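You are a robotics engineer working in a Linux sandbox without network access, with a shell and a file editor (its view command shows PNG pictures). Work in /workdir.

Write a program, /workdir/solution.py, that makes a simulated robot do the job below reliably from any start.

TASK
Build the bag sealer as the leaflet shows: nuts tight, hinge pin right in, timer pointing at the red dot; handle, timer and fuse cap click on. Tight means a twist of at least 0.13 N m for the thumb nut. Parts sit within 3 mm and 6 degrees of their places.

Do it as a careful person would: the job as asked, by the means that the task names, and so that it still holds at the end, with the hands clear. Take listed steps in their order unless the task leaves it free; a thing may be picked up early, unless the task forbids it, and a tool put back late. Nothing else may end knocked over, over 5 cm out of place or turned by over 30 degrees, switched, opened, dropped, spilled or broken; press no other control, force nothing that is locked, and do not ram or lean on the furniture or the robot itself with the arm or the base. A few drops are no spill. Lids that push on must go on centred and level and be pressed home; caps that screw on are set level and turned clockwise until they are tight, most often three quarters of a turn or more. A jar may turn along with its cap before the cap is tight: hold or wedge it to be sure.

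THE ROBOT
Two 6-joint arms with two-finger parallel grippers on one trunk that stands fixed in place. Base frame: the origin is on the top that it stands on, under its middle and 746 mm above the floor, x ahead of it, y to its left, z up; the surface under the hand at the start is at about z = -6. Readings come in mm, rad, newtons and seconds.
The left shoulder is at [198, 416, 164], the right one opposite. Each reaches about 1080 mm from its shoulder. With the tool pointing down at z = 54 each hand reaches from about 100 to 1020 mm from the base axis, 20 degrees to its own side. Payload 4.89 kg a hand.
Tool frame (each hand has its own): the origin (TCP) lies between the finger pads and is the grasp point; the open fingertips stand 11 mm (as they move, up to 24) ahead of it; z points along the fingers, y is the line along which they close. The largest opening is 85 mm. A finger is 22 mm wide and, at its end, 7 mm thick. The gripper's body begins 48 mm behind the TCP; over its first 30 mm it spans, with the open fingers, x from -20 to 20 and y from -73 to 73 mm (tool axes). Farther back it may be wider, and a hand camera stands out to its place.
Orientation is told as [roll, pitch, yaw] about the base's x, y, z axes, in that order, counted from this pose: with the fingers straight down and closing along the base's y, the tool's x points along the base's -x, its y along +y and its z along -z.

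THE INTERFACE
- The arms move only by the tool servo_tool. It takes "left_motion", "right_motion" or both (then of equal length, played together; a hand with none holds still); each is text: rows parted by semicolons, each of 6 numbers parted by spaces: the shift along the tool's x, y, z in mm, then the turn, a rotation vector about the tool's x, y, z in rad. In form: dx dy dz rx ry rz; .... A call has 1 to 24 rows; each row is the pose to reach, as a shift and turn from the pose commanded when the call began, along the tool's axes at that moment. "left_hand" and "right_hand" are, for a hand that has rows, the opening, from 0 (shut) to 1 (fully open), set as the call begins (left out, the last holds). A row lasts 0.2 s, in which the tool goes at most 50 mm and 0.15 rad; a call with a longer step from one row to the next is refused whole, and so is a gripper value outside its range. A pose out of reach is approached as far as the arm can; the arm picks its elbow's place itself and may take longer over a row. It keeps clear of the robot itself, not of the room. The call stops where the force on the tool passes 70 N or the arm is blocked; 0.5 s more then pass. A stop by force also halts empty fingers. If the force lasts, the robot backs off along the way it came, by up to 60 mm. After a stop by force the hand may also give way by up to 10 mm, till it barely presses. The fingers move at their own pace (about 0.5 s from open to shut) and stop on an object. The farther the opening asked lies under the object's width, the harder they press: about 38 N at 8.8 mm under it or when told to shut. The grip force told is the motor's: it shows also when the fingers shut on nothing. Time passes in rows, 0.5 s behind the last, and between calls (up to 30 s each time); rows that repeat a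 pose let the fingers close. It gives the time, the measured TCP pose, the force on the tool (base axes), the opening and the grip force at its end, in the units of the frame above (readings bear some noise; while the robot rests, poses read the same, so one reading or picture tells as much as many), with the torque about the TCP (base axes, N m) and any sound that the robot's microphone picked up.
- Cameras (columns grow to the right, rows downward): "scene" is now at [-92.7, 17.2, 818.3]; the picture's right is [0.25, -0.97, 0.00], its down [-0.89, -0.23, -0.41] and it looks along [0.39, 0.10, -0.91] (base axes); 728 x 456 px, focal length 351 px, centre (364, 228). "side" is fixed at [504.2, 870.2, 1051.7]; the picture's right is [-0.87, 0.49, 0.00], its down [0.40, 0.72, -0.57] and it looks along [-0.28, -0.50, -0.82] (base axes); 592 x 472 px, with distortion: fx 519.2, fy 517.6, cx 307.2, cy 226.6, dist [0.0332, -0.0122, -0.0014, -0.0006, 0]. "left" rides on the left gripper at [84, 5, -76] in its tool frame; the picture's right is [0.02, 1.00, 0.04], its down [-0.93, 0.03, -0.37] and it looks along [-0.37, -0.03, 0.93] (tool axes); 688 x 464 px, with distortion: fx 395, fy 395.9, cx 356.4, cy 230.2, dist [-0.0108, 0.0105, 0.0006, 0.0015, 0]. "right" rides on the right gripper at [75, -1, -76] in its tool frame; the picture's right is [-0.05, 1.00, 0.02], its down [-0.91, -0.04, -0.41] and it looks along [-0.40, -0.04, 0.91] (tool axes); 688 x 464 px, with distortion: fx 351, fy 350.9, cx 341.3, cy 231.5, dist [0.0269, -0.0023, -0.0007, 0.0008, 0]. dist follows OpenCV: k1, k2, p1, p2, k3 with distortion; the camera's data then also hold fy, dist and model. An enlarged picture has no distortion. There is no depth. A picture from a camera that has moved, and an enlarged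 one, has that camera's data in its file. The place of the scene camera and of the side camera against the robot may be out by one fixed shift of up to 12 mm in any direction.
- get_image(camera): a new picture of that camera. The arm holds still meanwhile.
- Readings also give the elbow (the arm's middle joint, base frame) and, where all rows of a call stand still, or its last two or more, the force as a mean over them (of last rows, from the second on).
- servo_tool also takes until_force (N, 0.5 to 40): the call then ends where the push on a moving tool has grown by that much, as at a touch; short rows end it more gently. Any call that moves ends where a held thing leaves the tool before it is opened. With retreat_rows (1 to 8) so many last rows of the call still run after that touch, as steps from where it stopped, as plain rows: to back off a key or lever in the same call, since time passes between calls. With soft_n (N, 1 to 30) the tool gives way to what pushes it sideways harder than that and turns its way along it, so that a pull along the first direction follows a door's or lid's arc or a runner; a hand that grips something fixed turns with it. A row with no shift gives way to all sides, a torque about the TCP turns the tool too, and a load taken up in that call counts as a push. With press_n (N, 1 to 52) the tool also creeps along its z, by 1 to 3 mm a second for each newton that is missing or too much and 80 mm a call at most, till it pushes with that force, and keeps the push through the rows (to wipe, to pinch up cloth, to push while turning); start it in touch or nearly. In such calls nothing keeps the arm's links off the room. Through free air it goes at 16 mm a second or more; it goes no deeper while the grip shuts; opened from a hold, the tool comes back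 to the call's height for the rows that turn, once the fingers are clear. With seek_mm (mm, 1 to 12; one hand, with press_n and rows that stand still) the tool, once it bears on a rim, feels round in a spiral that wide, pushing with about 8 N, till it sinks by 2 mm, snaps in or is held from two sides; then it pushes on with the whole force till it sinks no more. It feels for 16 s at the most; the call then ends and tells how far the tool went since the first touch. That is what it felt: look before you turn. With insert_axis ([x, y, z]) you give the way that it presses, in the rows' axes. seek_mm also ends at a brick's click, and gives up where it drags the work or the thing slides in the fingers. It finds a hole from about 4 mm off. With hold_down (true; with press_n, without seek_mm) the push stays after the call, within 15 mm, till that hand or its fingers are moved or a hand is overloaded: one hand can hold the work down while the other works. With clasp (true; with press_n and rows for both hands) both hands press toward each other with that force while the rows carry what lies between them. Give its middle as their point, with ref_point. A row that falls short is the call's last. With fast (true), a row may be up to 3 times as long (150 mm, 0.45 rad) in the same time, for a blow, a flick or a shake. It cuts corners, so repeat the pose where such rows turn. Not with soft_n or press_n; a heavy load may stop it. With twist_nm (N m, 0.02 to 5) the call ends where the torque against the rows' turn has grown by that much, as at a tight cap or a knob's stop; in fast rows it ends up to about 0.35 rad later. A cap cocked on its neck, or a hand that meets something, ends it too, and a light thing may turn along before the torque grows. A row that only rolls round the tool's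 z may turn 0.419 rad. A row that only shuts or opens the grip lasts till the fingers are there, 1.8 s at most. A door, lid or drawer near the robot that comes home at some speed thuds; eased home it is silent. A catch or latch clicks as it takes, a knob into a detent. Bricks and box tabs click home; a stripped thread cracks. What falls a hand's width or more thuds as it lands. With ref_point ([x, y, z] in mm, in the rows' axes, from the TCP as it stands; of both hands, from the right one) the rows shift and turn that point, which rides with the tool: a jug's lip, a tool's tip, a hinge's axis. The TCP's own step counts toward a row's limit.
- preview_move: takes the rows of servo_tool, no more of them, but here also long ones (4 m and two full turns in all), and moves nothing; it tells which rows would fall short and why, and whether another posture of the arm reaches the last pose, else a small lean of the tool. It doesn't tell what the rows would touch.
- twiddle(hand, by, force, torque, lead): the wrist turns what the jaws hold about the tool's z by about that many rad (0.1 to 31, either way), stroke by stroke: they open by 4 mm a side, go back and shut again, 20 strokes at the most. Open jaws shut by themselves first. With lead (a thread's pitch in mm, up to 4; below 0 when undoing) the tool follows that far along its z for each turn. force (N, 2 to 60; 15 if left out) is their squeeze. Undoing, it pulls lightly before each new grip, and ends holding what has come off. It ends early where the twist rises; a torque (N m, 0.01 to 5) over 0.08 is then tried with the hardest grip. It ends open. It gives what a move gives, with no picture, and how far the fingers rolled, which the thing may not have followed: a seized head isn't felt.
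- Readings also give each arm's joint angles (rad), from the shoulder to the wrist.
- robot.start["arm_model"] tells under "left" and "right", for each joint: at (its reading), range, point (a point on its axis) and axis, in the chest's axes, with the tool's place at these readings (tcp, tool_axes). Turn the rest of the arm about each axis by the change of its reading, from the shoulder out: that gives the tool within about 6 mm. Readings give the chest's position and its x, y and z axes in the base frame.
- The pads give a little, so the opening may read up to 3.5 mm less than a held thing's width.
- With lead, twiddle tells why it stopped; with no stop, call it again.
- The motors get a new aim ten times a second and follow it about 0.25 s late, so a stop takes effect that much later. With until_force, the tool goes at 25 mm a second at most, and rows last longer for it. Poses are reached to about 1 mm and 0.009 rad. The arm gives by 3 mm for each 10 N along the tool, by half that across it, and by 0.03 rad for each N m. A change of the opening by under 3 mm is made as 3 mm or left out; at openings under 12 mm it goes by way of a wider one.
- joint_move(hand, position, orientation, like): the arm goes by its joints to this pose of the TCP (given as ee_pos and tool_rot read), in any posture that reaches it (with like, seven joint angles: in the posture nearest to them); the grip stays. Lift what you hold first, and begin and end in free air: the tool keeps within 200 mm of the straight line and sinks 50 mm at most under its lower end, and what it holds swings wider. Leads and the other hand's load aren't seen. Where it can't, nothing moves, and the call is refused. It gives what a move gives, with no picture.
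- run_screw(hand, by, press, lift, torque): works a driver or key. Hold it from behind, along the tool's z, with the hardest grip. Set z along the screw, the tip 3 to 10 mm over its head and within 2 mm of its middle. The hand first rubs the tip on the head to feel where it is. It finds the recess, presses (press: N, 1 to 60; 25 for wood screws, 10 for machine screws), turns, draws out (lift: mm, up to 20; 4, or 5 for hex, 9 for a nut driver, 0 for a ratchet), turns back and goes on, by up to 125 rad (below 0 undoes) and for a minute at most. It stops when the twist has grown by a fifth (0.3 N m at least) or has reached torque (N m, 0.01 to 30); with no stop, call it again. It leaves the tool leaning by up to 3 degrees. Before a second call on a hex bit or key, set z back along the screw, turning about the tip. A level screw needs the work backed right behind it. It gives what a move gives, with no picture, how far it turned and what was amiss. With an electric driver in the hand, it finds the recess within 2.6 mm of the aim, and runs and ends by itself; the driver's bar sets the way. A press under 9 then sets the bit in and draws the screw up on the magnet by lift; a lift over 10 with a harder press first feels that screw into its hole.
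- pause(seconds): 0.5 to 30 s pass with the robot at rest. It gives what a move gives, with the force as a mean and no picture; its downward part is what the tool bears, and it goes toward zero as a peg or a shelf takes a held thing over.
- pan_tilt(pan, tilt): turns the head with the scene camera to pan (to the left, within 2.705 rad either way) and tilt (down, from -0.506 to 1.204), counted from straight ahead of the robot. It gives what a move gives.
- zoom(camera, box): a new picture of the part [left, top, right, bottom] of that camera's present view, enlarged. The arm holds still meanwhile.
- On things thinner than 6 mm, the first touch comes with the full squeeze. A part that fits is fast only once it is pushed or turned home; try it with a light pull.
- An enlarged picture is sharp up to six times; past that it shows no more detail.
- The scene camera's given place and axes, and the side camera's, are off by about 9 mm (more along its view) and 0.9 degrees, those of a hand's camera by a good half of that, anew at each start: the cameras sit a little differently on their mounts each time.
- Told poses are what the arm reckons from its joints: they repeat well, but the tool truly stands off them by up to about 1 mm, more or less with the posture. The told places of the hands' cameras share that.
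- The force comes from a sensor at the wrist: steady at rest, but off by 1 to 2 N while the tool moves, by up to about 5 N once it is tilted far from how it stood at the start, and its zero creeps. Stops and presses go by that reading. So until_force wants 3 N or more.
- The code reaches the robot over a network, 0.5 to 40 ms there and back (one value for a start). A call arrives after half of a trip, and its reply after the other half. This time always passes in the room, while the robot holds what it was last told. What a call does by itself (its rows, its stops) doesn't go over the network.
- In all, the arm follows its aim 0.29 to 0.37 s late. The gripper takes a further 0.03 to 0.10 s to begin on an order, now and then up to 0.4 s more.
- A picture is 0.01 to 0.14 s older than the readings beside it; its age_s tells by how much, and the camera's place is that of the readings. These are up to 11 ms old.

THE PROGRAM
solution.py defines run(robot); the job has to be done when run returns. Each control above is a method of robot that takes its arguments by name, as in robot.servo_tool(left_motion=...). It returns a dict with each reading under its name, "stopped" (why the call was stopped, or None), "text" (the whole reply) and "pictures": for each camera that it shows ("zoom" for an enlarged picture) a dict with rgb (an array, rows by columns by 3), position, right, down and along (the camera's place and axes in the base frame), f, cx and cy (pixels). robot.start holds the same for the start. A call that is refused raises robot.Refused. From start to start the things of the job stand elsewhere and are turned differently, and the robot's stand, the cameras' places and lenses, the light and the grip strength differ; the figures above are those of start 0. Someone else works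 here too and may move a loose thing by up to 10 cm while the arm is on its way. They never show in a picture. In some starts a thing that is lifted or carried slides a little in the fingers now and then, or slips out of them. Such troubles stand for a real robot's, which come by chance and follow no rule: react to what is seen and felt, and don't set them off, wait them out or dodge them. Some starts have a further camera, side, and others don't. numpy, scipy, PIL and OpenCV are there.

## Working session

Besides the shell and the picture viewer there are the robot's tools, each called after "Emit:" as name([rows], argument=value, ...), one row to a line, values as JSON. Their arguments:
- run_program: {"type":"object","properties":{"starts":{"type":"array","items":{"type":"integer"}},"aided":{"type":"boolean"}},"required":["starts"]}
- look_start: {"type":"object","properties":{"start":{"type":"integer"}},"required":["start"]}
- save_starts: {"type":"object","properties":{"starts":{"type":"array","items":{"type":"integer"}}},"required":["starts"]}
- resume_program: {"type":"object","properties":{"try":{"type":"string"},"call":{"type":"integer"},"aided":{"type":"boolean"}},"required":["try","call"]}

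Start 0 reads:
time_s: 0.0
left_ee_pos: [207.9, 918.3, 260.4]
left_tool_rot: [0.0, 0.0, 0.0]
left_contact_force: [0.0, 0.0, 0.0]
left_ft_torque: [0.0, 0.0, 0.0]
left_finger_gap: 85.2
left_grip_force: 0.0
left_joint angles: [-1.545, 0.047, 0.0, 1.745, 1.792, 1.571, -1.545]
left_elbow: [68.0, 439.9, 589.0]
right_ee_pos: [388.5, 3.0, 347.1]
right_tool_rot: [0.0, 0.0, -0.002]
right_contact_force: [0.0, 0.0, 0.0]
right_ft_torque: [0.0, 0.0, 0.0]
right_finger_gap: 85.2
right_grip_force: 0.0
right_joint angles: [0.658, 0.063, 0.0, 1.506, 1.569, 1.571, 0.658]
right_elbow: [76.8, -398.1, 588.0]
chest position: [-0.0, -0.0, 164.0]
chest axes: [[1.0, -0.0003, 0.0], [0.0003, 1.0, 0.0], [0.0, 0.0, 1.0]]
head pan, tilt: [0.25, 1.154]
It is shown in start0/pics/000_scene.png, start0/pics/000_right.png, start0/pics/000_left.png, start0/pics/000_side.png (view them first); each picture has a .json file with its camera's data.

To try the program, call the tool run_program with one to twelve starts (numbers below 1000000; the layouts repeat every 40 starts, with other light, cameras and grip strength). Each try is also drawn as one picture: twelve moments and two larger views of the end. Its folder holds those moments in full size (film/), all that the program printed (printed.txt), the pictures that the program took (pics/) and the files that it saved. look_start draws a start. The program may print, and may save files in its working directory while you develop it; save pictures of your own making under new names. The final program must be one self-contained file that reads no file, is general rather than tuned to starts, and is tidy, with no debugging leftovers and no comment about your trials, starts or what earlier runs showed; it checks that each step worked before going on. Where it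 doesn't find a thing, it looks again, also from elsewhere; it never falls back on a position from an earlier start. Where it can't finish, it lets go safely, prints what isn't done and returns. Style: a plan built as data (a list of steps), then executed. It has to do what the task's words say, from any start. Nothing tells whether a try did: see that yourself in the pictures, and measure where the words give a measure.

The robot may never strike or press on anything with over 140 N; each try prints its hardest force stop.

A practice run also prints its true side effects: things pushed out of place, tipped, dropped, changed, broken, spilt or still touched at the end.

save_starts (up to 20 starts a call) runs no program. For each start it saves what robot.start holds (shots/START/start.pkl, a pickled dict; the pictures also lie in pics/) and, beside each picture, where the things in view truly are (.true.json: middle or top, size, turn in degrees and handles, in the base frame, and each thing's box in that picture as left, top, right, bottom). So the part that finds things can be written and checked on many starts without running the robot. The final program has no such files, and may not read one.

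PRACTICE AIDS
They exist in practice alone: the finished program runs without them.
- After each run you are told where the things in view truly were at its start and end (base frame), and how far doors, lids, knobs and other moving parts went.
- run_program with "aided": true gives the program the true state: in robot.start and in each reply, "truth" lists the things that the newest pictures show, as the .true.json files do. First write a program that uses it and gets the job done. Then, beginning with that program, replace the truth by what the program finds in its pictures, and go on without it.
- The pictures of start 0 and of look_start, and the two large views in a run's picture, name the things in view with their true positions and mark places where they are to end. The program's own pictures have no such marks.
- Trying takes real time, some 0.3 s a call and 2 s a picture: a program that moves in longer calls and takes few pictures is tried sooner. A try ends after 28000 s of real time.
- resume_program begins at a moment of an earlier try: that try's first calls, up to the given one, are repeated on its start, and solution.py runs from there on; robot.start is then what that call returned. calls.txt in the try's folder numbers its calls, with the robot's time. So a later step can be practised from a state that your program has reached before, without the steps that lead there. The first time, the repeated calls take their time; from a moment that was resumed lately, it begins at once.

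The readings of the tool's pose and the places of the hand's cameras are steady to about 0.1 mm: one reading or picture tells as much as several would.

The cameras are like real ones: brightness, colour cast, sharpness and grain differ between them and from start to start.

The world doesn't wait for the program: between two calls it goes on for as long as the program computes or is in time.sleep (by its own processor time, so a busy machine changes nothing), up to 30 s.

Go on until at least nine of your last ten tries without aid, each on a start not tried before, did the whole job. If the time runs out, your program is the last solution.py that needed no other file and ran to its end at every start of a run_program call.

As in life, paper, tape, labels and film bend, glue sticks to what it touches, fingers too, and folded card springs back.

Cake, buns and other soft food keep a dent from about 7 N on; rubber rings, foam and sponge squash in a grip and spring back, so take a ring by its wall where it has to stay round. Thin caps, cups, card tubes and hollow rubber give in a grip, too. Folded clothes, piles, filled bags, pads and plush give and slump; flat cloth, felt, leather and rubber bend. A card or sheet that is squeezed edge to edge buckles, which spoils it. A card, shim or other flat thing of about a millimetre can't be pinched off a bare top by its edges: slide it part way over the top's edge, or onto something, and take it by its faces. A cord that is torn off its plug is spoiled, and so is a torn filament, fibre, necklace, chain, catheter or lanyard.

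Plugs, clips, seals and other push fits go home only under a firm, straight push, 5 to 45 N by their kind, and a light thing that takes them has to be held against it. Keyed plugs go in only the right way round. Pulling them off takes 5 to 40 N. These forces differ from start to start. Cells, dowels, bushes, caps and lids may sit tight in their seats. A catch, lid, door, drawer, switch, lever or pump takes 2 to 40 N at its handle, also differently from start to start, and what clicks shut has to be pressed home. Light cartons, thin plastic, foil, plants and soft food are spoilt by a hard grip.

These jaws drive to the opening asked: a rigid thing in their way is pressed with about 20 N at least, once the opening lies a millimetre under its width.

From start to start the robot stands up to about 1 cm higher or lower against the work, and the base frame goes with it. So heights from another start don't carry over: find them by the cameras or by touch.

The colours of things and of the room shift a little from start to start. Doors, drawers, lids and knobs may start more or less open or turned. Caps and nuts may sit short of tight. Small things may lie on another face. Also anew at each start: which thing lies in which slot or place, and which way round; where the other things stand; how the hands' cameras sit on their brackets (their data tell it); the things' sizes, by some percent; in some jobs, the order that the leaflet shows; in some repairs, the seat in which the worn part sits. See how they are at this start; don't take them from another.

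```bash
cd /workdir; ls -laR . | head -50; cat start0/pics/*.json; nproc; free -g; python3 -c "import cv2, numpy, scipy; print(cv2.__version__, numpy.__version__, scipy.__version__)"; python3 --version
```

```text
.:
total 16
drwxr-xr-x  4 agent agent 4096 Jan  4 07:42 .
drwxr-xr-x 22 root  root  4096 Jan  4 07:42 ..
drwxr-xr-x  2 agent agent 4096 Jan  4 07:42 pics
drwxr-xr-x  3 agent agent 4096 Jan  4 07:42 start0

./pics:
total 8
drwxr-xr-x 2 agent agent 4096 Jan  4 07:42 .
drwxr-xr-x 4 agent agent 4096 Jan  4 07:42 ..

./start0:
total 12
drwxr-xr-x 3 agent agent 4096 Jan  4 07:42 .
drwxr-xr-x 4 agent agent 4096 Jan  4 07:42 ..
drwxr-xr-x 2 agent agent 4096 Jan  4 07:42 pics

./start0/pics:
total 1652
drwxr-xr-x 2 agent agent   4096 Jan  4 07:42 .
drwxr-xr-x 3 agent agent   4096 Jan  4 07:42 ..
-rw-r--r-- 1 agent agent    274 Jan  1  1970 000_left.json
-rw-r--r-- 1 agent agent 335053 Jan  1  1970 000_left.png
-rw-r--r-- 1 agent agent    273 Jan  1  1970 000_right.json
-rw-r--r-- 1 agent agent 454184 Jan  1  1970 000_right.png
-rw-r--r-- 1 agent agent    192 Jan  1  1970 000_scene.json
-rw-r--r-- 1 agent agent 456178 Jan  1  1970 000_scene.png
-rw-r--r-- 1 agent agent    273 Jan  1  1970 000_side.json
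-rw-r--r-- 1 agent agent 414335 Jan  1  1970 000_side.png
{"position": [123.6, 924.8, 337.3], "right": [-0.0202, 0.999, -0.0392], "down": [0.9278, 0.0333, 0.3716], "along": [0.3726, -0.0288, -0.9276], "f": 395.0, "cx": 356.4, "cy": 230.2, "fy": 395.9, "dist": [-0.0108, 0.0105, 0.0006, 0.0015, 0], "model": "radial", "age_s": 0.028}{"position": [313.5, 2.0, 423.8], "right": [0.0555, 0.9982, -0.0236], "down": [0.9126, -0.0411, 0.4067], "along": [0.405, -0.0441, -0.9133], "f": 351.0, "cx": 341.3, "cy": 231.5, "fy": 350.9, "dist": [0.0269, -0.0023, -0.0007, 0.0008, 0], "model": "radial", "age_s": 0.022}{"position": [-92.7, 17.2, 818.3], "right": [0.247, -0.969, 0.0], "down": [-0.8856, -0.2257, -0.4059], "along": [0.3933, 0.1003, -0.9139], "f": 351.0, "cx": 364.0, "cy": 228.0, "age_s": 0.029}{"position": [504.2, 870.2, 1051.7], "right": [-0.8741, 0.4858, 0.0], "down": [0.3998, 0.7194, -0.568], "along": [-0.2759, -0.4965, -0.823], "f": 519.2, "cx": 307.2, "cy": 226.6, "fy": 517.6, "dist": [0.0332, -0.0122, -0.0014, -0.0006, 0], "model": "radial", "age_s": 0.04}2
               total        used        free      shared  buff/cache   available
Mem:               3           0           3           0           0           3
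Swap:              0           0           0
4.12.0 2.3.5 1.16.1
Python 3.13.15
```

View /workdir/start0/pics/000_scene.png

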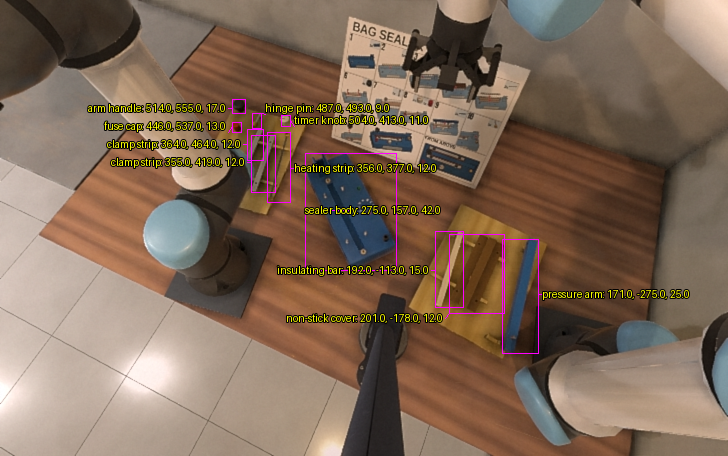

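View /workdir/start0/pics/000_right.png

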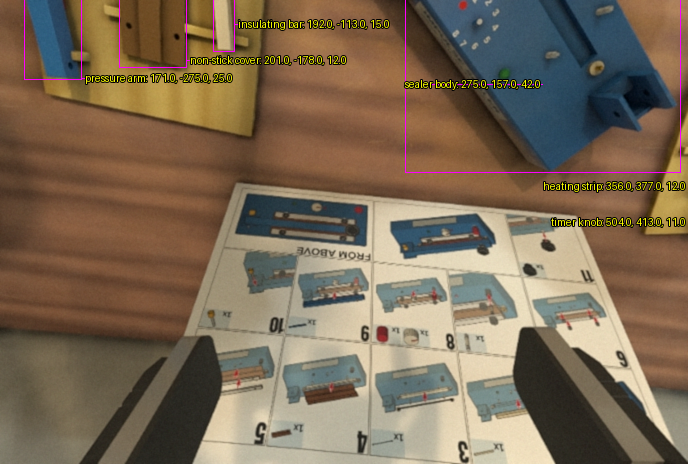

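View /workdir/start0/pics/000_left.png

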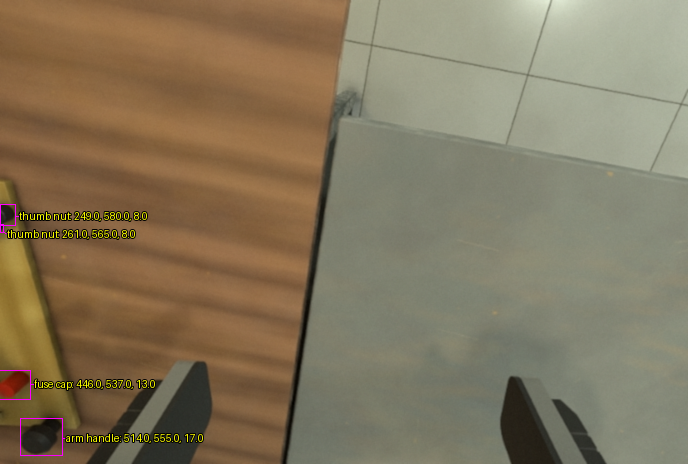

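View /workdir/start0/pics/000_side.png

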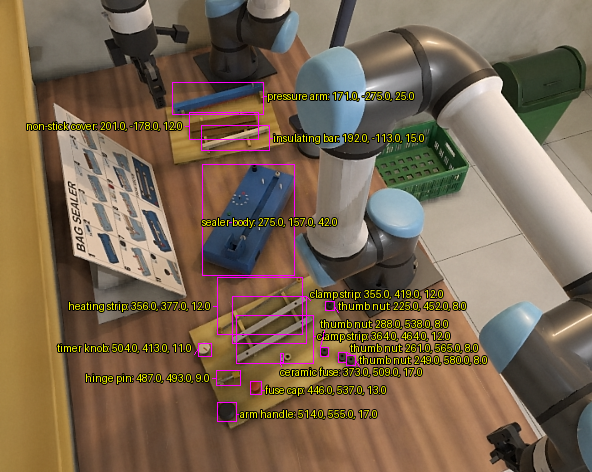

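Emit:
save_starts(starts=[0,1,2,3,4,5,6,7,8,9,10,11,12,13,14,15,16,17,18,19])

```text
shots/0: start.pkl, pics/000_scene.true.json, pics/000_right.true.json, pics/000_left.true.json, pics/000_side.true.json
shots/1: start.pkl, pics/000_scene.true.json, pics/000_right.true.json, pics/000_left.true.json, pics/000_side.true.json
shots/2: start.pkl, pics/000_scene.true.json, pics/000_right.true.json, pics/000_left.true.json, pics/000_side.true.json
shots/3: start.pkl, pics/000_scene.true.json, pics/000_right.true.json, pics/000_left.true.json, pics/000_side.true.json
shots/4: start.pkl, pics/000_scene.true.json, pics/000_right.true.json, pics/000_left.true.json, pics/000_side.true.json
shots/5: start.pkl, pics/000_scene.true.json, pics/000_right.true.json, pics/000_left.true.json, pics/000_side.true.json
shots/6: start.pkl, pics/000_scene.true.json, pics/000_right.true.json, pics/000_left.true.json, pics/000_side.true.json
shots/7: start.pkl, pics/000_scene.true.json, pics/000_right.true.json, pics/000_left.true.json, pics/000_side.true.json
shots/8: start.pkl, pics/000_scene.true.json, pics/000_right.true.json, pics/000_left.true.json, pics/000_side.true.json
shots/9: start.pkl, pics/000_scene.true.json, pics/000_right.true.json, pics/000_left.true.json, pics/000_side.true.json
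shots/10: start.pkl, pics/000_scene.true.json, pics/000_right.true.json, pics/000_left.true.json, pics/000_side.true.json
shots/11: start.pkl, pics/000_scene.true.json, pics/000_right.true.json, pics/000_left.true.json, pics/000_side.true.json
shots/12: start.pkl, pics/000_scene.true.json, pics/000_right.true.json, pics/000_left.true.json, pics/000_side.true.json
shots/13: start.pkl, pics/000_scene.true.json, pics/000_right.true.json, pics/000_left.true.json, pics/000_side.true.json
shots/14: start.pkl, pics/000_scene.true.json, pics/000_right.true.json, pics/000_left.true.json, pics/000_side.true.json
shots/15: start.pkl, pics/000_scene.true.json, pics/000_right.true.json, pics/000_left.true.json, pics/000_side.true.json
shots/16: start.pkl, pics/000_scene.true.json, pics/000_right.true.json, pics/000_left.true.json, pics/000_side.true.json
shots/17: start.pkl, pics/000_scene.true.json, pics/000_right.true.json, pics/000_left.true.json, pics/000_side.true.json
shots/18: start.pkl, pics/000_scene.true.json, pics/000_right.true.json, pics/000_left.true.json, pics/000_side.true.json
shots/19: start.pkl, pics/000_scene.true.json, pics/000_right.true.json, pics/000_left.true.json, pics/000_side.true.json
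```

```bash
cd /workdir; ls shots shots/0 shots/0/pics; cat shots/0/pics/*side.true.json; python3 -c "
import pickle
d=pickle.load(open('shots/0/start.pkl','rb'))
for k,v in d.items():
    if k!='pictures': print(k,v)
for k,v in d['pictures'].items(): print(k,{a:b for a,b in v.items() if a!='rgb'})
"
```

```text
shots:
0
1
10
11
12
13
14
15
16
17
18
19
2
3
4
5
6
7
8
9

shots/0:
pics
start.pkl

shots/0/pics:
000_left.json
000_left.png
000_left.true.json
000_right.json
000_right.png
000_right.true.json
000_scene.json
000_scene.png
000_scene.true.json
000_side.json
000_side.png
000_side.true.json
{"time_s": 0.0, "things": [{"name": "sealer body", "centre": [275.0, 157.0, 42.0], "size": [283.0, 117.0, 97.0], "yaw": 40.0, "tilt": 0, "foot_top_z": [-6.0, 91.0], "box": [202, 164, 294, 275]}, {"name": "insulating bar", "centre": [192.0, -113.0, 15.0], "size": [189.0, 13.0, 11.0], "yaw": -6.0, "tilt": 0, "foot_top_z": [10.0, 21.0], "box": [201, 125, 269, 150]}, {"name": "heating strip", "centre": [356.0, 377.0, 12.0], "size": [221.0, 13.0, 5.0], "yaw": -172.0, "tilt": 0, "foot_top_z": [10.0, 14.0], "box": [217, 277, 302, 334]}, {"name": "non-stick cover", "centre": [201.0, -178.0, 12.0], "size": [185.0, 62.0, 8.0], "yaw": -14.0, "tilt": 0, "foot_top_z": [8.0, 16.0], "box": [189, 112, 258, 139]}, {"name": "clamp strip", "centre": [364.0, 464.0, 12.0], "size": [179.0, 13.0, 6.0], "yaw": -178.0, "tilt": 0, "foot_top_z": [10.0, 15.0], "box": [236, 315, 313, 363]}, {"name": "clamp strip", "centre": [355.0, 419.0, 12.0], "size": [179.0, 13.0, 6.0], "yaw": 5.0, "tilt": 0, "foot_top_z": [10.0, 15.0], "box": [232, 296, 306, 343]}, {"name": "ceramic fuse", "centre": [373.0, 509.0, 17.0], "size": [6.0, 6.0, 30.0], "yaw": -130.0, "tilt": 0, "foot_top_z": [2.0, 32.0], "box": [280, 353, 283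, 362]}, {"name": "pressure arm", "centre": [171.0, -275.0, 25.0], "size": [265.0, 19.0, 41.0], "yaw": -6.0, "tilt": 1, "foot_top_z": [2.0, 48.0], "box": [172, 82, 263, 114]}, {"name": "hinge pin", "centre": [487.0, 493.0, 9.0], "size": [13.0, 13.0, 49.0], "yaw": -91.0, "tilt": 90, "foot_top_z": [2.0, 15.0], "box": [216, 370, 240, 385]}, {"name": "thumb nut", "centre": [225.0, 452.0, 8.0], "size": [17.0, 17.0, 11.0], "yaw": 21.0, "tilt": 0, "foot_top_z": [2.0, 13.0], "box": [325, 301, 334, 310]}, {"name": "thumb nut", "centre": [261.0, 565.0, 8.0], "size": [17.0, 17.0, 11.0], "yaw": -123.0, "tilt": 0, "foot_top_z": [2.0, 13.0], "box": [338, 352, 346, 362]}, {"name": "thumb nut", "centre": [288.0, 538.0, 8.0], "size": [17.0, 17.0, 11.0], "yaw": -158.0, "tilt": 0, "foot_top_z": [2.0, 13.0], "box": [320, 347, 328, 356]}, {"name": "thumb nut", "centre": [249.0, 580.0, 8.0], "size": [17.0, 17.0, 11.0], "yaw": 26.0, "tilt": 0, "foot_top_z": [2.0, 13.0], "box": [346, 355, 355, 365]}, {"name": "fuse cap", "centre": [446.0, 537.0, 13.0], "size": [20.0, 20.0, 23.0], "yaw": -167.0, "tilt": 0, "foot_top_z": [2.0, 25.0], "box": [250, 381, 261, 394]}, {"name": "timer knob", "centre": [504.0, 413.0, 11.0], "size": [25.0, 25.0, 17.0], "yaw": -68.0, "tilt": 0, "foot_top_z": [2.0, 19.0], "box": [198, 343, 211, 356]}, {"name": "arm handle", "centre": [514.0, 555.0, 17.0], "size": [34.0, 34.0, 30.0], "yaw": 16.0, "tilt": 0, "foot_top_z": [2.0, 32.0], "box": [217, 402, 236, 421]}]}stopped None
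text time_s: 0.0
left_ee_pos: [207.9, 918.3, 260.4]
left_tool_rot: [0.0, 0.0, 0.0]
left_contact_force: [0.0, 0.0, 0.0]
left_ft_torque: [0.0, 0.0, 0.0]
left_finger_gap: 85.2
left_grip_force: 0.0
left_joint angles: [-1.545, 0.047, 0.0, 1.745, 1.792, 1.571, -1.545]
left_elbow: [68.0, 439.9, 589.0]
right_ee_pos: [388.5, 3.0, 347.1]
right_tool_rot: [0.0, 0.0, -0.002]
right_contact_force: [0.0, 0.0, 0.0]
right_ft_torque: [0.0, 0.0, 0.0]
right_finger_gap: 85.2
right_grip_force: 0.0
right_joint angles: [0.658, 0.063, 0.0, 1.506, 1.569, 1.571, 0.658]
right_elbow: [76.8, -398.1, 588.0]
chest position: [-0.0, -0.0, 164.0]
chest axes: [[1.0, -0.0003, 0.0], [0.0003, 1.0, 0.0], [0.0, 0.0, 1.0]]
head pan, tilt: [0.25, 1.154]
time_s 0.0
left_ee_pos [207.9, 918.3, 260.4]
left_tool_rot [0.0, 0.0, 0.0]
left_contact_force [0.0, 0.0, 0.0]
left_ft_torque [0.0, 0.0, 0.0]
left_finger_gap 85.2
left_grip_force 0.0
left_joint angles [-1.545, 0.047, 0.0, 1.745, 1.792, 1.571, -1.545]
left_elbow [68.0, 439.9, 589.0]
right_ee_pos [388.5, 3.0, 347.1]
right_tool_rot [0.0, 0.0, -0.002]
right_contact_force [0.0, 0.0, 0.0]
right_ft_torque [0.0, 0.0, 0.0]
right_finger_gap 85.2
right_grip_force 0.0
right_joint angles [0.658, 0.063, 0.0, 1.506, 1.569, 1.571, 0.658]
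right_elbow [76.8, -398.1, 588.0]
chest position [-0.0, -0.0, 164.0]
chest axes [[1.0, -0.0003, 0.0], [0.0003, 1.0, 0.0], [0.0, 0.0, 1.0]]
head pan, tilt [0.25, 1.154]
arm_model {'left': {'at': [-1.54374, 0.04643, 0.0, 1.74568, 1.79193, 1.5708, -1.54374], 'range': [[-2.96706, 2.96706], [-1.65806, 1.95477], [0.0, 0.0], [0.03491, 2.86234], [-1.15192, 4.76475], [-2.96706, 2.96706], [-3.05433, 3.05433]], 'point': [[60.0, 420.0, 0.0], [197.9, 416.3, 0.0], [197.9, 416.3, 0.0], [67.5, 439.6, 424.6], [77.9, 821.9, 338.5], [204.8, 818.4, 338.5], [207.5, 918.4, 238.5]], 'axis': [[0.0, 0.0, -1.0], [-0.9996, 0.027, 0.0], [0.0, 0.0, 0.0], [-0.9996, 0.027, 0.0], [0.9996, -0.027, 0.0], [0.027, 0.9996, -0.0002], [0.0, 0.0002, 1.0]], 'slides': [False, False, False, False, False, False, False], 'tcp': [207.5, 918.3, 96.4], 'tool_axes': [[-1.0, 0.0, 0.0], [0.0, 1.0, -0.0002], [0.0, -0.0002, -1.0]]}, 'right': {'at': [0.65764, 0.06213, 0.0, 1.50587, 1.5687, 1.5708, 0.65816], 'range': [[-2.96706, 2.96706], [-1.65806, 1.95477], [0.0, 0.0], [0.03491, 2.86234], [-1.15192, 4.76475], [-2.96706, 2.96706], [-3.05433, 3.05433]], 'point': [[60.0, -420.0, 0.0], [-24.4, -310.8, 0.0], [-24.4, -310.8, 0.0], [76.6, -398.3, 424.2], [386.9, -158.7, 425.3], [309.2, -58.2, 425.3], [388.4, 3.0, 325.3]], 'axis': [[0.0, 0.0, 1.0], [-0.6112, 0.7914, 0.0], [0.0, 0.0, 0.0], [-0.6112, 0.7914, 0.0], [0.6112, -0.7914, 0.0], [-0.7914, -0.6112, -0.0006], [0.0004, 0.0004, -1.0]], 'slides': [False, False, False, False, False, False, False], 'tcp': [388.5, 3.0, 183.3], 'tool_axes': [[-1.0, 0.0006, -0.0004], [0.0006, 1.0, 0.0004], [0.0004, 0.0004, -1.0]]}}
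scene {'position': array([-92.7,  17.2, 818.3]), 'right': array([ 0.247, -0.969,  0.   ]), 'down': array([-0.8856, -0.2257, -0.4059]), 'along': array([ 0.3933,  0.1003, -0.9139]), 'f': 351.0, 'cx': 364.0, 'cy': 228.0, 'age_s': 0.029}
right {'position': array([313.5,   2. , 423.8]), 'right': array([ 0.0555,  0.9982, -0.0236]), 'down': array([ 0.9126, -0.0411,  0.4067]), 'along': array([ 0.405 , -0.0441, -0.9133]), 'f': 351.0, 'cx': 341.3, 'cy': 231.5, 'fy': 350.9, 'dist': array([ 0.0269, -0.0023, -0.0007,  0.0008,  0.    ]), 'model': 'radial', 'age_s': 0.022}
left {'position': array([123.6, 924.8, 337.3]), 'right': array([-0.0202,  0.999 , -0.0392]), 'down': array([0.9278, 0.0333, 0.3716]), 'along': array([ 0.3726, -0.0288, -0.9276]), 'f': 395.0, 'cx': 356.4, 'cy': 230.2, 'fy': 395.9, 'dist': array([-0.0108,  0.0105,  0.0006,  0.0015,  0.    ]), 'model': 'radial', 'age_s': 0.028}
side {'position': array([ 504.2,  870.2, 1051.7]), 'right': array([-0.8741,  0.4858,  0.    ]), 'down': array([ 0.3998,  0.7194, -0.568 ]), 'along': array([-0.2759, -0.4965, -0.823 ]), 'f': 519.2, 'cx': 307.2, 'cy': 226.6, 'fy': 517.6, 'dist': array([ 0.0332, -0.0122, -0.0014, -0.0006,  0.    ]), 'model': 'radial', 'age_s': 0.04}
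```

Emit:
save_starts(starts=[20,21,22,23,24,25,26,27,28,29,30,31,32,33,34,35,36,37,38,39])

```text
shots/20: start.pkl, pics/000_scene.true.json, pics/000_right.true.json, pics/000_left.true.json, pics/000_side.true.json
shots/21: start.pkl, pics/000_scene.true.json, pics/000_right.true.json, pics/000_left.true.json, pics/000_side.true.json
shots/22: start.pkl, pics/000_scene.true.json, pics/000_right.true.json, pics/000_left.true.json, pics/000_side.true.json
shots/23: start.pkl, pics/000_scene.true.json, pics/000_right.true.json, pics/000_left.true.json, pics/000_side.true.json
shots/24: start.pkl, pics/000_scene.true.json, pics/000_right.true.json, pics/000_left.true.json, pics/000_side.true.json
shots/25: start.pkl, pics/000_scene.true.json, pics/000_right.true.json, pics/000_left.true.json, pics/000_side.true.json
shots/26: start.pkl, pics/000_scene.true.json, pics/000_right.true.json, pics/000_left.true.json, pics/000_side.true.json
shots/27: start.pkl, pics/000_scene.true.json, pics/000_right.true.json, pics/000_left.true.json, pics/000_side.true.json
shots/28: start.pkl, pics/000_scene.true.json, pics/000_right.true.json, pics/000_left.true.json, pics/000_side.true.json
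shots/29: start.pkl, pics/000_scene.true.json, pics/000_right.true.json, pics/000_left.true.json, pics/000_side.true.json
shots/30: start.pkl, pics/000_scene.true.json, pics/000_right.true.json, pics/000_left.true.json, pics/000_side.true.json
shots/31: start.pkl, pics/000_scene.true.json, pics/000_right.true.json, pics/000_left.true.json, pics/000_side.true.json
shots/32: start.pkl, pics/000_scene.true.json, pics/000_right.true.json, pics/000_left.true.json, pics/000_side.true.json
shots/33: start.pkl, pics/000_scene.true.json, pics/000_right.true.json, pics/000_left.true.json, pics/000_side.true.json
shots/34: start.pkl, pics/000_scene.true.json, pics/000_right.true.json, pics/000_left.true.json, pics/000_side.true.json
shots/35: start.pkl, pics/000_scene.true.json, pics/000_right.true.json, pics/000_left.true.json, pics/000_side.true.json
shots/36: start.pkl, pics/000_scene.true.json, pics/000_right.true.json, pics/000_left.true.json, pics/000_side.true.json
shots/37: start.pkl, pics/000_scene.true.json, pics/000_right.true.json, pics/000_left.true.json, pics/000_side.true.json
shots/38: start.pkl, pics/000_scene.true.json, pics/000_right.true.json, pics/000_left.true.json, pics/000_side.true.json
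shots/39: start.pkl, pics/000_scene.true.json, pics/000_right.true.json, pics/000_left.true.json, pics/000_side.true.json
```

```bash
cd /workdir; mkdir -p dev; cat > dev/mont.py <<'E'
import sys,cv2,numpy as np
def mont(files,out,cols=3,scale=1.0,label=True):
    ims=[]
    for f in files:
        im=cv2.imread(f) if isinstance(f,str) else f
        im=cv2.resize(im,None,fx=scale,fy=scale,interpolation=cv2.INTER_AREA if scale<1 else cv2.INTER_CUBIC)
        if label and isinstance(f,str): cv2.putText(im,f[-34:],(3,14),0,0.45,(0,255,255),1)
        ims.append(im)
    h=max(i.shape[0] for i in ims);w=max(i.shape[1] for i in ims)
    rows=(len(ims)+cols-1)//cols
    M=np.zeros((rows*h,cols*w,3),np.uint8)
    for k,i in enumerate(ims): M[k//cols*h:k//cols*h+i.shape[0],k%cols*w:k%cols*w+i.shape[1]]=i
    cv2.imwrite(out,M)
if __name__=='__main__':
    mont(sys.argv[4:],sys.argv[1],int(sys.argv[2]),float(sys.argv[3]))
E
python3 dev/mont.py /tmp/m.png 3 0.9 shots/{1,2,3,4,5,6,7,8,9,10,11,12}/pics/000_scene.png
```

```text
(no output)
```

View /tmp/m.png

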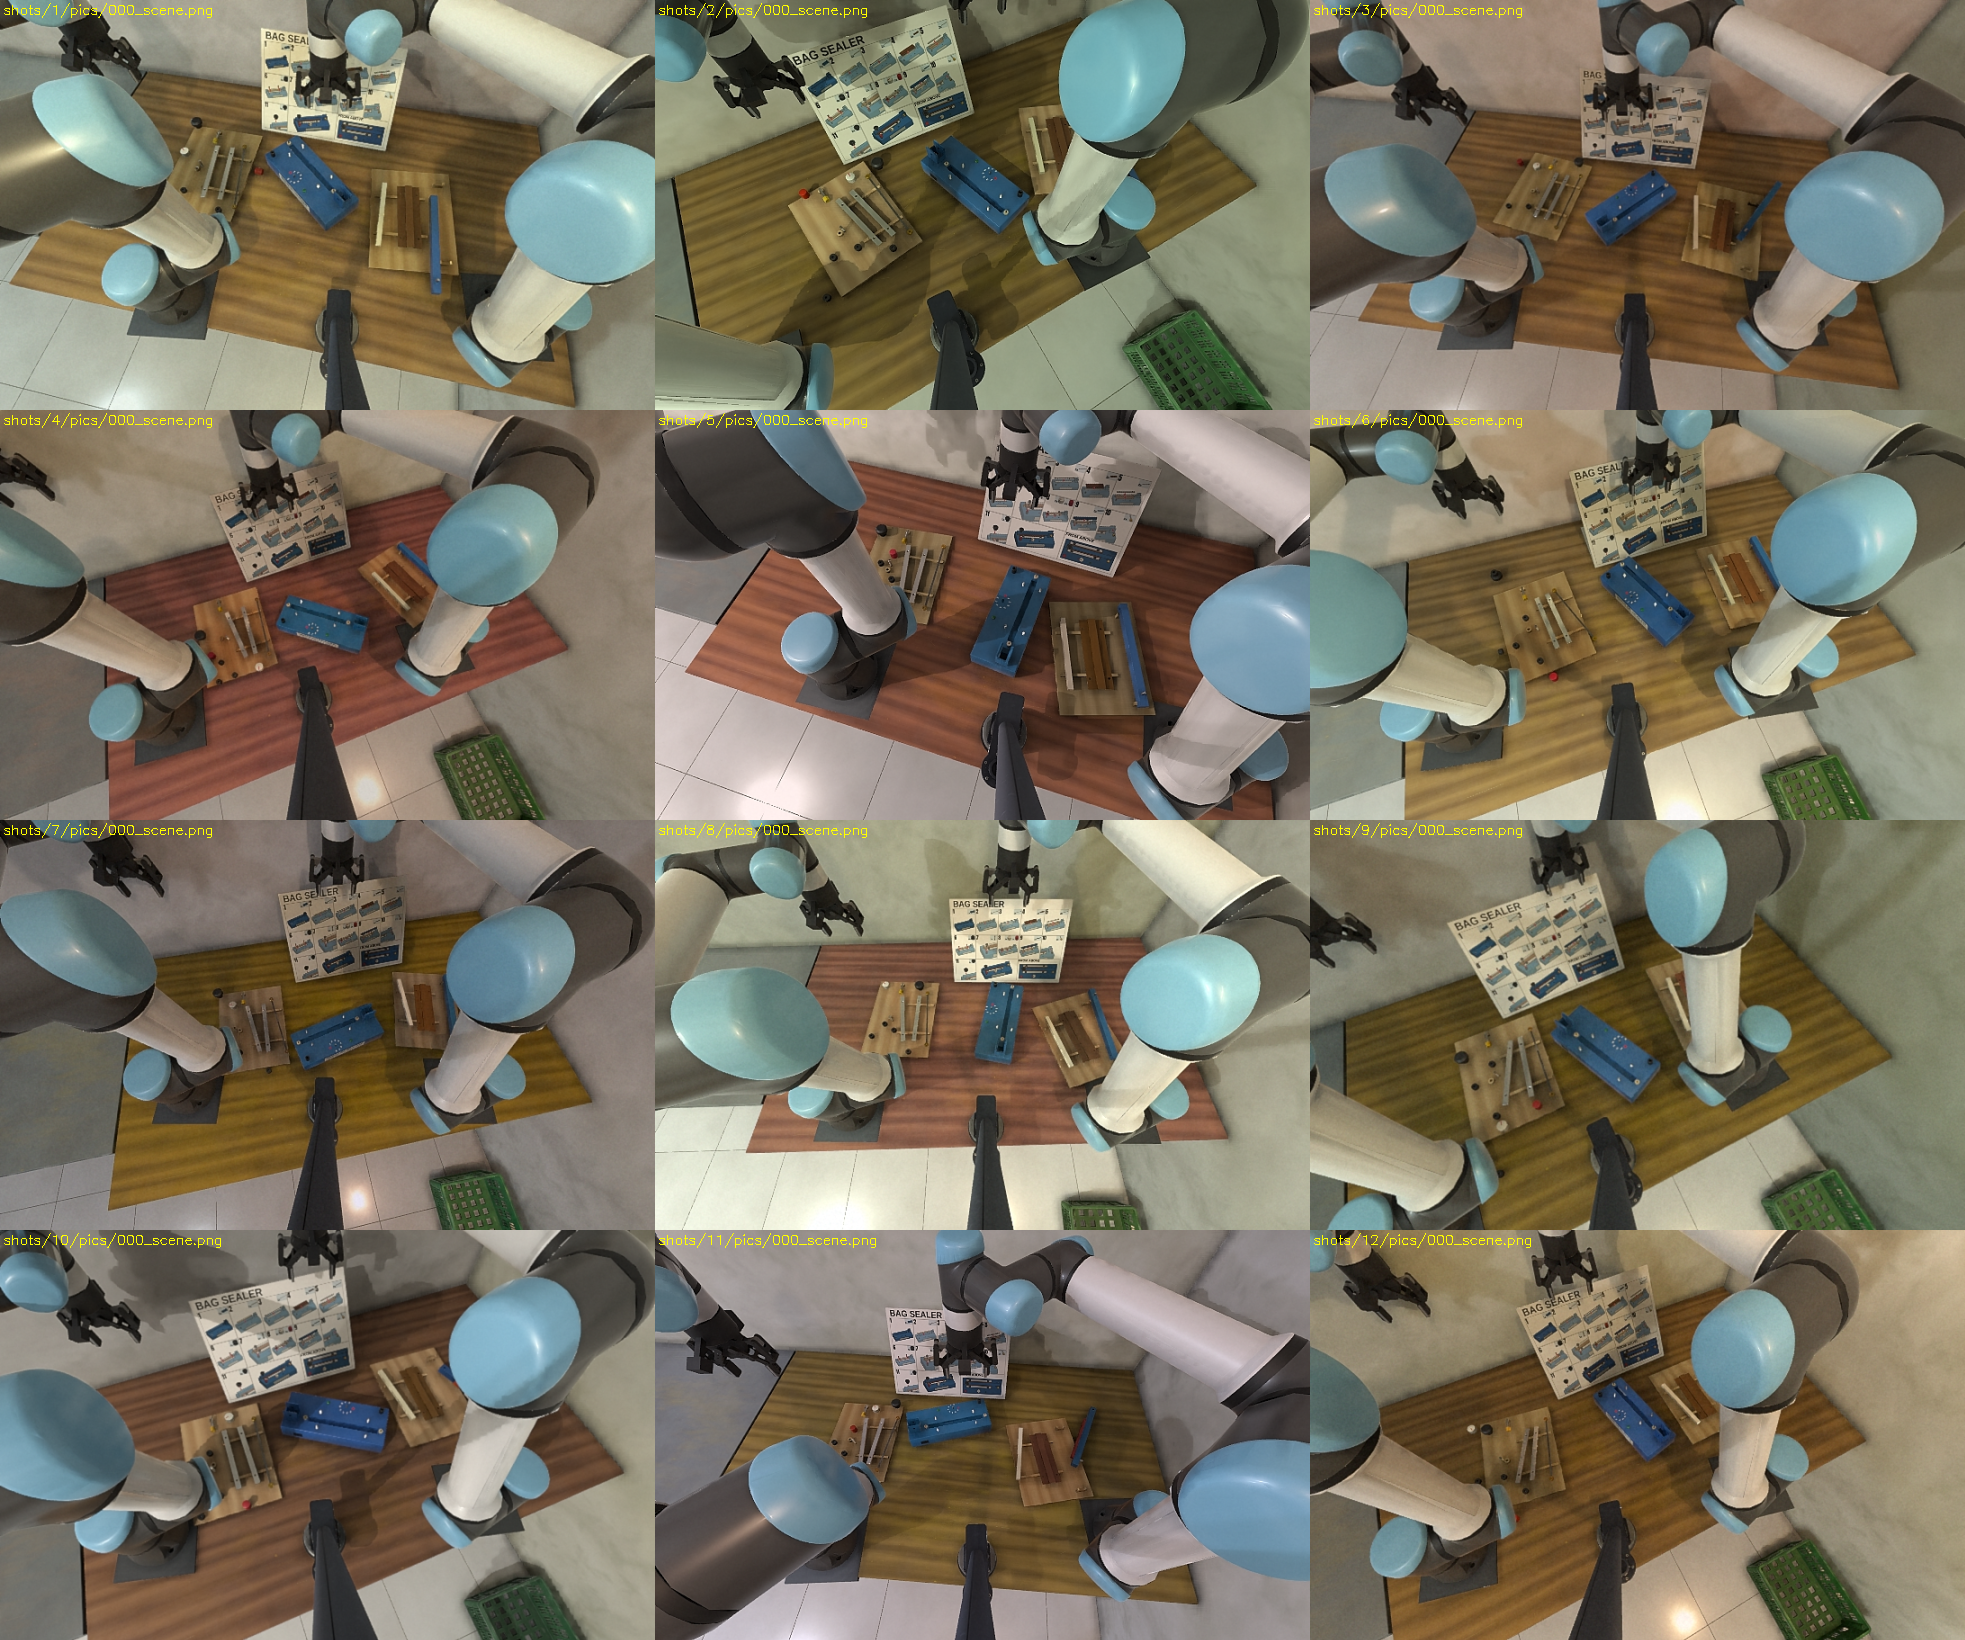

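```bash
cd /workdir; cat > dev/truth.py <<'E'
import json,glob,pickle,numpy as np
def truth(s):
    T={}
    for f in glob.glob(f'/workdir/shots/{s}/pics/*.true.json'):
        for t in json.load(open(f))['things']:
            T[(t['name'],tuple(t['centre']) if 'centre' in t else 0)]=t
    return list(T.values())
if __name__=='__main__':
    from collections import defaultdict
    D=defaultdict(list)
    for s in range(40):
        for t in truth(s): D[t['name']].append((s,t))
    for n,l in D.items():
        c=np.array([t['centre'] for s,t in l]); z=np.array([t['size'] for s,t in l]); 
        print(n,len(l),'c',c.min(0),c.max(0),'size',z.min(0),z.max(0),'tilt',sorted(set(t['tilt'] for s,t in l)), set(k for s,t in l for k in t)-{'name','centre','size','yaw','tilt','foot_top_z','box'})
    for s,t in D['sealer body']:
        d=pickle.load(open(f'shots/{s}/start.pkl','rb'))
        print(s,t['centre'],t['size'],t['yaw'],t['foot_top_z'],d['left_ee_pos'],d['right_ee_pos'],[round(d['pictures'][k]['f']) for k in ('scene','left','right')],d['pictures']['left']['rgb'].shape[:2], d['chest position'])
E
python3 dev/truth.py
```

```text
sealer body 40 c [ 221. -222.   39.] [442. 157.  50.] size [277. 115.  95.] [299. 123. 102.] tilt [0] set()
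insulating bar 40 c [ 189. -428.   13.] [419. -55.  22.] size [185.  13.  11.] [199.  14.  12.] tilt [0, 4] set()
heating strip 40 c [256.  29.   9.] [423. 377.  19.] size [216.  13.   5.] [233.  14.   5.] tilt [0] set()
non-stick cover 40 c [ 190. -499.    9.] [ 417. -141.   19.] size [181.  61.   7.] [195.  66.   8.] tilt [0] set()
clamp strip 80 c [229.  73.  10.] [434. 464.  19.] size [175.  13.   6.] [189.  14.   6.] tilt [0] set()
ceramic fuse 36 c [224. 163.  14.] [455. 509.  24.] size [ 6.  6. 30.] [ 6.  6. 32.] tilt [0] set()
pressure arm 40 c [ 145. -625.    2.] [ 459. -208.   33.] size [260.  18.  40.] [280.  20.  44.] tilt [0, 1, 2, 90, 93, 94, 95, 98] set()
hinge pin 40 c [332. 168.   6.] [571. 493.  15.] size [13. 13. 48.] [14. 14. 52.] tilt [90] set()
thumb nut 154 c [83. 64. -4.] [411. 580.  14.] size [17. 17. 11.] [18. 18. 12.] tilt [0, 30, 37, 90, 180] set()
fuse cap 40 c [105.   7.   1.] [566. 537.  20.] size [19. 19. 22.] [21. 21. 24.] tilt [0, 89, 90] set()
timer knob 40 c [104.  63.   0.] [543. 508.  17.] size [24. 24. 17.] [26. 26. 18.] tilt [0, 26] set()
arm handle 40 c [109.  24.   7.] [615. 555.  24.] size [33. 33. 30.] [36. 36. 32.] tilt [0, 180] set()
leaflet 6 c [572. -55. 126.] [643.  64. 133.] size [420. 193. 265.] [420. 193. 265.] tilt [0] set()
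small parts board 2 c [246. 247.   2.] [356. 323.   5.] size [234. 313.  19.] [235. 314.  19.] tilt [0] set()
arm board 1 c [ 368. -360.    8.] [ 368. -360.    8.] size [235. 313.  30.] [235. 313.  30.] tilt [0] set()
0 [275.0, 157.0, 42.0] [283.0, 117.0, 97.0] 40.0 [-6.0, 91.0] [207.9, 918.3, 260.4] [388.5, 3.0, 347.1] [351, 395, 351] (464, 688) [-0.0, -0.0, 164.0]
1 [408.0, 97.0, 48.0] [297.0, 123.0, 102.0] -138.0 [-3.0, 100.0] [495.7, 545.9, 314.3] [472.7, 46.9, 277.7] [350, 419, 397] (464, 688) [-0.0, -0.0, 164.1]
2 [329.0, -196.0, 45.0] [290.0, 120.0, 100.0] 22.0 [-4.0, 95.0] [540.0, 153.5, 279.0] [563.5, -332.8, 325.0] [374, 405, 366] (464, 688) [-0.0, -0.0, 164.0]
3 [371.0, 7.0, 46.0] [286.0, 118.0, 98.0] 127.0 [-3.0, 95.0] [474.6, 491.4, 296.4] [473.9, 25.6, 309.8] [310, 419, 386] (464, 688) [0.2, -0.1, 164.0]
4 [221.0, -85.0, 43.0] [281.0, 116.0, 96.0] -123.0 [-5.0, 91.0] [578.9, 546.3, 365.5] [474.8, -15.0, 287.6] [287, 391, 389] (464, 688) [0.0, -0.2, 164.0]
5 [288.0, 37.0, 49.0] [289.0, 120.0, 99.0] 171.0 [0.0, 99.0] [493.8, 627.2, 364.8] [466.3, 87.6, 267.8] [368, 392, 402] (464, 688) [-0.1, 0.2, 164.1]
6 [343.0, -105.0, 42.0] [296.0, 122.0, 102.0] -146.0 [-9.0, 92.0] [529.7, 302.9, 255.5] [543.6, -140.1, 262.1] [326, 398, 397] (464, 688) [-0.0, 0.2, 164.1]
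7 [228.0, -40.0, 48.0] [282.0, 117.0, 97.0] -66.0 [0.0, 97.0] [537.0, 499.5, 321.1] [560.0, -31.9, 308.2] [280, 457, 409] (464, 688) [-0.0, 0.1, 164.1]
8 [353.0, -52.0, 50.0] [297.0, 123.0, 102.0] 168.0 [-1.0, 101.0] [502.7, 417.0, 297.7] [557.6, -62.1, 352.7] [275, 366, 397] (464, 688) [0.1, -0.0, 163.9]
9 [258.0, -95.0, 47.0] [299.0, 123.0, 102.0] 24.0 [-4.0, 98.0] [651.1, 357.7, 272.3] [646.7, -181.3, 271.3] [342, 396, 375] (464, 688) [0.0, 0.3, 164.0]
10 [317.0, -69.0, 46.0] [293.0, 121.0, 101.0] 71.0 [-5.0, 96.0] [474.9, 439.9, 259.0] [559.7, -37.1, 325.7] [342, 389, 374] (464, 688) [-0.1, -0.1, 164.0]
11 [442.0, 88.0, 46.0] [279.0, 115.0, 96.0] 101.0 [-1.0, 94.0] [381.6, 502.4, 355.2] [388.5, 14.4, 331.4] [299, 365, 412] (464, 688) [-0.1, -0.1, 164.1]
12 [339.0, -125.0, 43.0] [279.0, 115.0, 96.0] -154.0 [-4.0, 91.0] [602.5, 395.6, 310.4] [560.5, -16.2, 335.3] [312, 403, 408] (464, 688) [0.2, 0.1, 164.0]
13 [282.0, -13.0, 44.0] [294.0, 122.0, 101.0] 17.0 [-7.0, 94.0] [296.4, 766.1, 272.4] [383.9, 60.3, 343.6] [366, 435, 456] (464, 688) [-0.1, -0.0, 164.0]
14 [331.0, -158.0, 47.0] [293.0, 121.0, 100.0] 110.0 [-3.0, 97.0] [512.6, 228.4, 264.1] [504.6, -244.6, 325.8] [359, 381, 412] (464, 688) [0.2, 0.2, 164.0]
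15 [327.0, -158.0, 44.0] [290.0, 120.0, 100.0] -120.0 [-6.0, 94.0] [523.3, 202.5, 284.9] [605.3, -239.3, 292.2] [311, 452, 426] (464, 688) [0.1, 0.1, 163.9]
16 [323.0, -26.0, 46.0] [282.0, 117.0, 97.0] 11.0 [-2.0, 95.0] [447.2, 464.8, 307.0] [653.4, -282.1, 307.4] [323, 403, 450] (464, 688) [-0.1, -0.2, 164.0]
17 [289.0, -4.0, 48.0] [280.0, 116.0, 96.0] -47.0 [0.0, 96.0] [299.2, 773.0, 297.6] [474.5, 12.6, 284.3] [332, 436, 374] (464, 688) [-0.1, 0.1, 164.0]
18 [316.0, -8.0, 49.0] [288.0, 119.0, 99.0] 178.0 [0.0, 99.0] [474.8, 298.5, 353.6] [546.1, -129.0, 295.4] [327, 377, 390] (464, 688) [0.1, -0.1, 164.0]
19 [414.0, 21.0, 48.0] [295.0, 122.0, 101.0] 158.0 [-3.0, 99.0] [490.2, 588.3, 362.7] [384.1, 59.4, 355.6] [275, 425, 383] (464, 688) [-0.1, 0.0, 164.0]
20 [309.0, 47.0, 45.0] [280.0, 116.0, 96.0] 175.0 [-3.0, 93.0] [174.3, 815.5, 315.0] [474.4, 24.2, 311.2] [345, 406, 412] (464, 688) [-0.1, 0.1, 164.0]
21 [302.0, -22.0, 43.0] [293.0, 121.0, 101.0] -169.0 [-7.0, 94.0] [461.9, 461.2, 342.4] [550.0, -111.3, 308.3] [375, 391, 366] (464, 688) [-0.1, -0.0, 163.7]
22 [283.0, -144.0, 41.0] [290.0, 120.0, 100.0] -6.0 [-9.0, 90.0] [644.7, 334.6, 332.4] [604.1, -313.0, 255.9] [365, 367, 410] (464, 688) [0.1, -0.1, 164.1]
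23 [315.0, -44.0, 44.0] [287.0, 119.0, 99.0] -27.0 [-5.0, 94.0] [482.1, 358.9, 268.8] [559.0, -51.0, 347.4] [275, 412, 366] (464, 688) [0.0, 0.3, 163.9]
24 [356.0, 97.0, 44.0] [282.0, 116.0, 97.0] -82.0 [-5.0, 92.0] [174.2, 815.0, 299.6] [474.0, 23.5, 300.5] [337, 426, 450] (464, 688) [0.2, -0.1, 164.0]
25 [331.0, 154.0, 39.0] [280.0, 116.0, 96.0] 174.0 [-9.0, 87.0] [301.4, 774.2, 320.8] [466.3, 89.5, 350.8] [298, 410, 429] (464, 688) [0.0, 0.1, 164.0]
26 [279.0, 109.0, 40.0] [289.0, 120.0, 99.0] -98.0 [-10.0, 90.0] [316.0, 787.7, 339.3] [383.9, 56.0, 346.5] [355, 446, 450] (464, 688) [0.2, -0.1, 164.0]
27 [377.0, -119.0, 44.0] [279.0, 115.0, 96.0] 85.0 [-4.0, 92.0] [581.6, 409.8, 300.1] [550.9, -106.5, 303.1] [306, 349, 431] (464, 688) [-0.1, -0.1, 164.2]
28 [286.0, 105.0, 40.0] [280.0, 116.0, 96.0] 66.0 [-8.0, 88.0] [140.2, 786.1, 317.0] [385.3, 49.2, 315.9] [274, 397, 392] (464, 688) [-0.1, 0.0, 164.0]
29 [246.0, -71.0, 49.0] [286.0, 118.0, 98.0] -140.0 [0.0, 98.0] [567.8, 393.4, 282.0] [556.6, -72.9, 294.3] [307, 450, 439] (464, 688) [-0.1, 0.0, 163.9]
30 [310.0, 104.0, 48.0] [284.0, 117.0, 97.0] 156.0 [0.0, 97.0] [166.8, 806.3, 353.4] [381.0, 75.4, 345.7] [293, 378, 379] (464, 688) [-0.0, -0.0, 164.0]
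31 [264.0, -165.0, 44.0] [283.0, 117.0, 97.0] 108.0 [-5.0, 92.0] [528.2, 189.6, 355.9] [522.0, -205.9, 285.0] [277, 468, 438] (464, 688) [-0.0, -0.1, 164.2]
32 [266.0, -126.0, 49.0] [290.0, 120.0, 100.0] 71.0 [-1.0, 99.0] [467.2, 311.0, 288.5] [538.8, -156.9, 355.7] [282, 380, 419] (464, 688) [-0.1, 0.1, 163.9]
33 [365.0, 12.0, 48.0] [298.0, 123.0, 102.0] 11.0 [-3.0, 99.0] [420.9, 528.4, 344.3] [465.8, 93.0, 314.5] [375, 445, 425] (464, 688) [0.0, 0.0, 164.1]
34 [327.0, -222.0, 48.0] [292.0, 121.0, 100.0] -9.0 [-2.0, 98.0] [517.2, 217.5, 345.4] [514.6, -223.4, 370.6] [274, 389, 371] (464, 688) [0.0, 0.0, 163.9]
35 [297.0, -107.0, 42.0] [288.0, 119.0, 99.0] -178.0 [-8.0, 91.0] [565.2, 341.8, 328.6] [465.2, -94.4, 357.2] [302, 451, 416] (464, 688) [0.1, -0.1, 164.1]
36 [335.0, -19.0, 45.0] [277.0, 115.0, 95.0] -167.0 [-2.0, 93.0] [553.2, 537.5, 286.5] [561.4, -2.1, 316.9] [370, 448, 436] (464, 688) [0.1, -0.0, 163.9]
37 [240.0, 61.0, 43.0] [292.0, 121.0, 100.0] 136.0 [-7.0, 93.0] [328.8, 503.1, 354.2] [382.2, 69.3, 277.5] [311, 402, 455] (464, 688) [0.1, 0.1, 164.0]
38 [323.0, -183.0, 46.0] [294.0, 122.0, 101.0] -29.0 [-4.0, 97.0] [610.4, 228.0, 262.2] [519.4, -212.3, 364.3] [367, 377, 395] (464, 688) [-0.2, 0.1, 164.0]
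39 [379.0, -111.0, 46.0] [285.0, 118.0, 98.0] 44.0 [-2.0, 95.0] [483.2, 286.7, 264.5] [521.7, -206.7, 310.9] [314, 426, 431] (464, 688) [-0.1, -0.1, 164.1]
```

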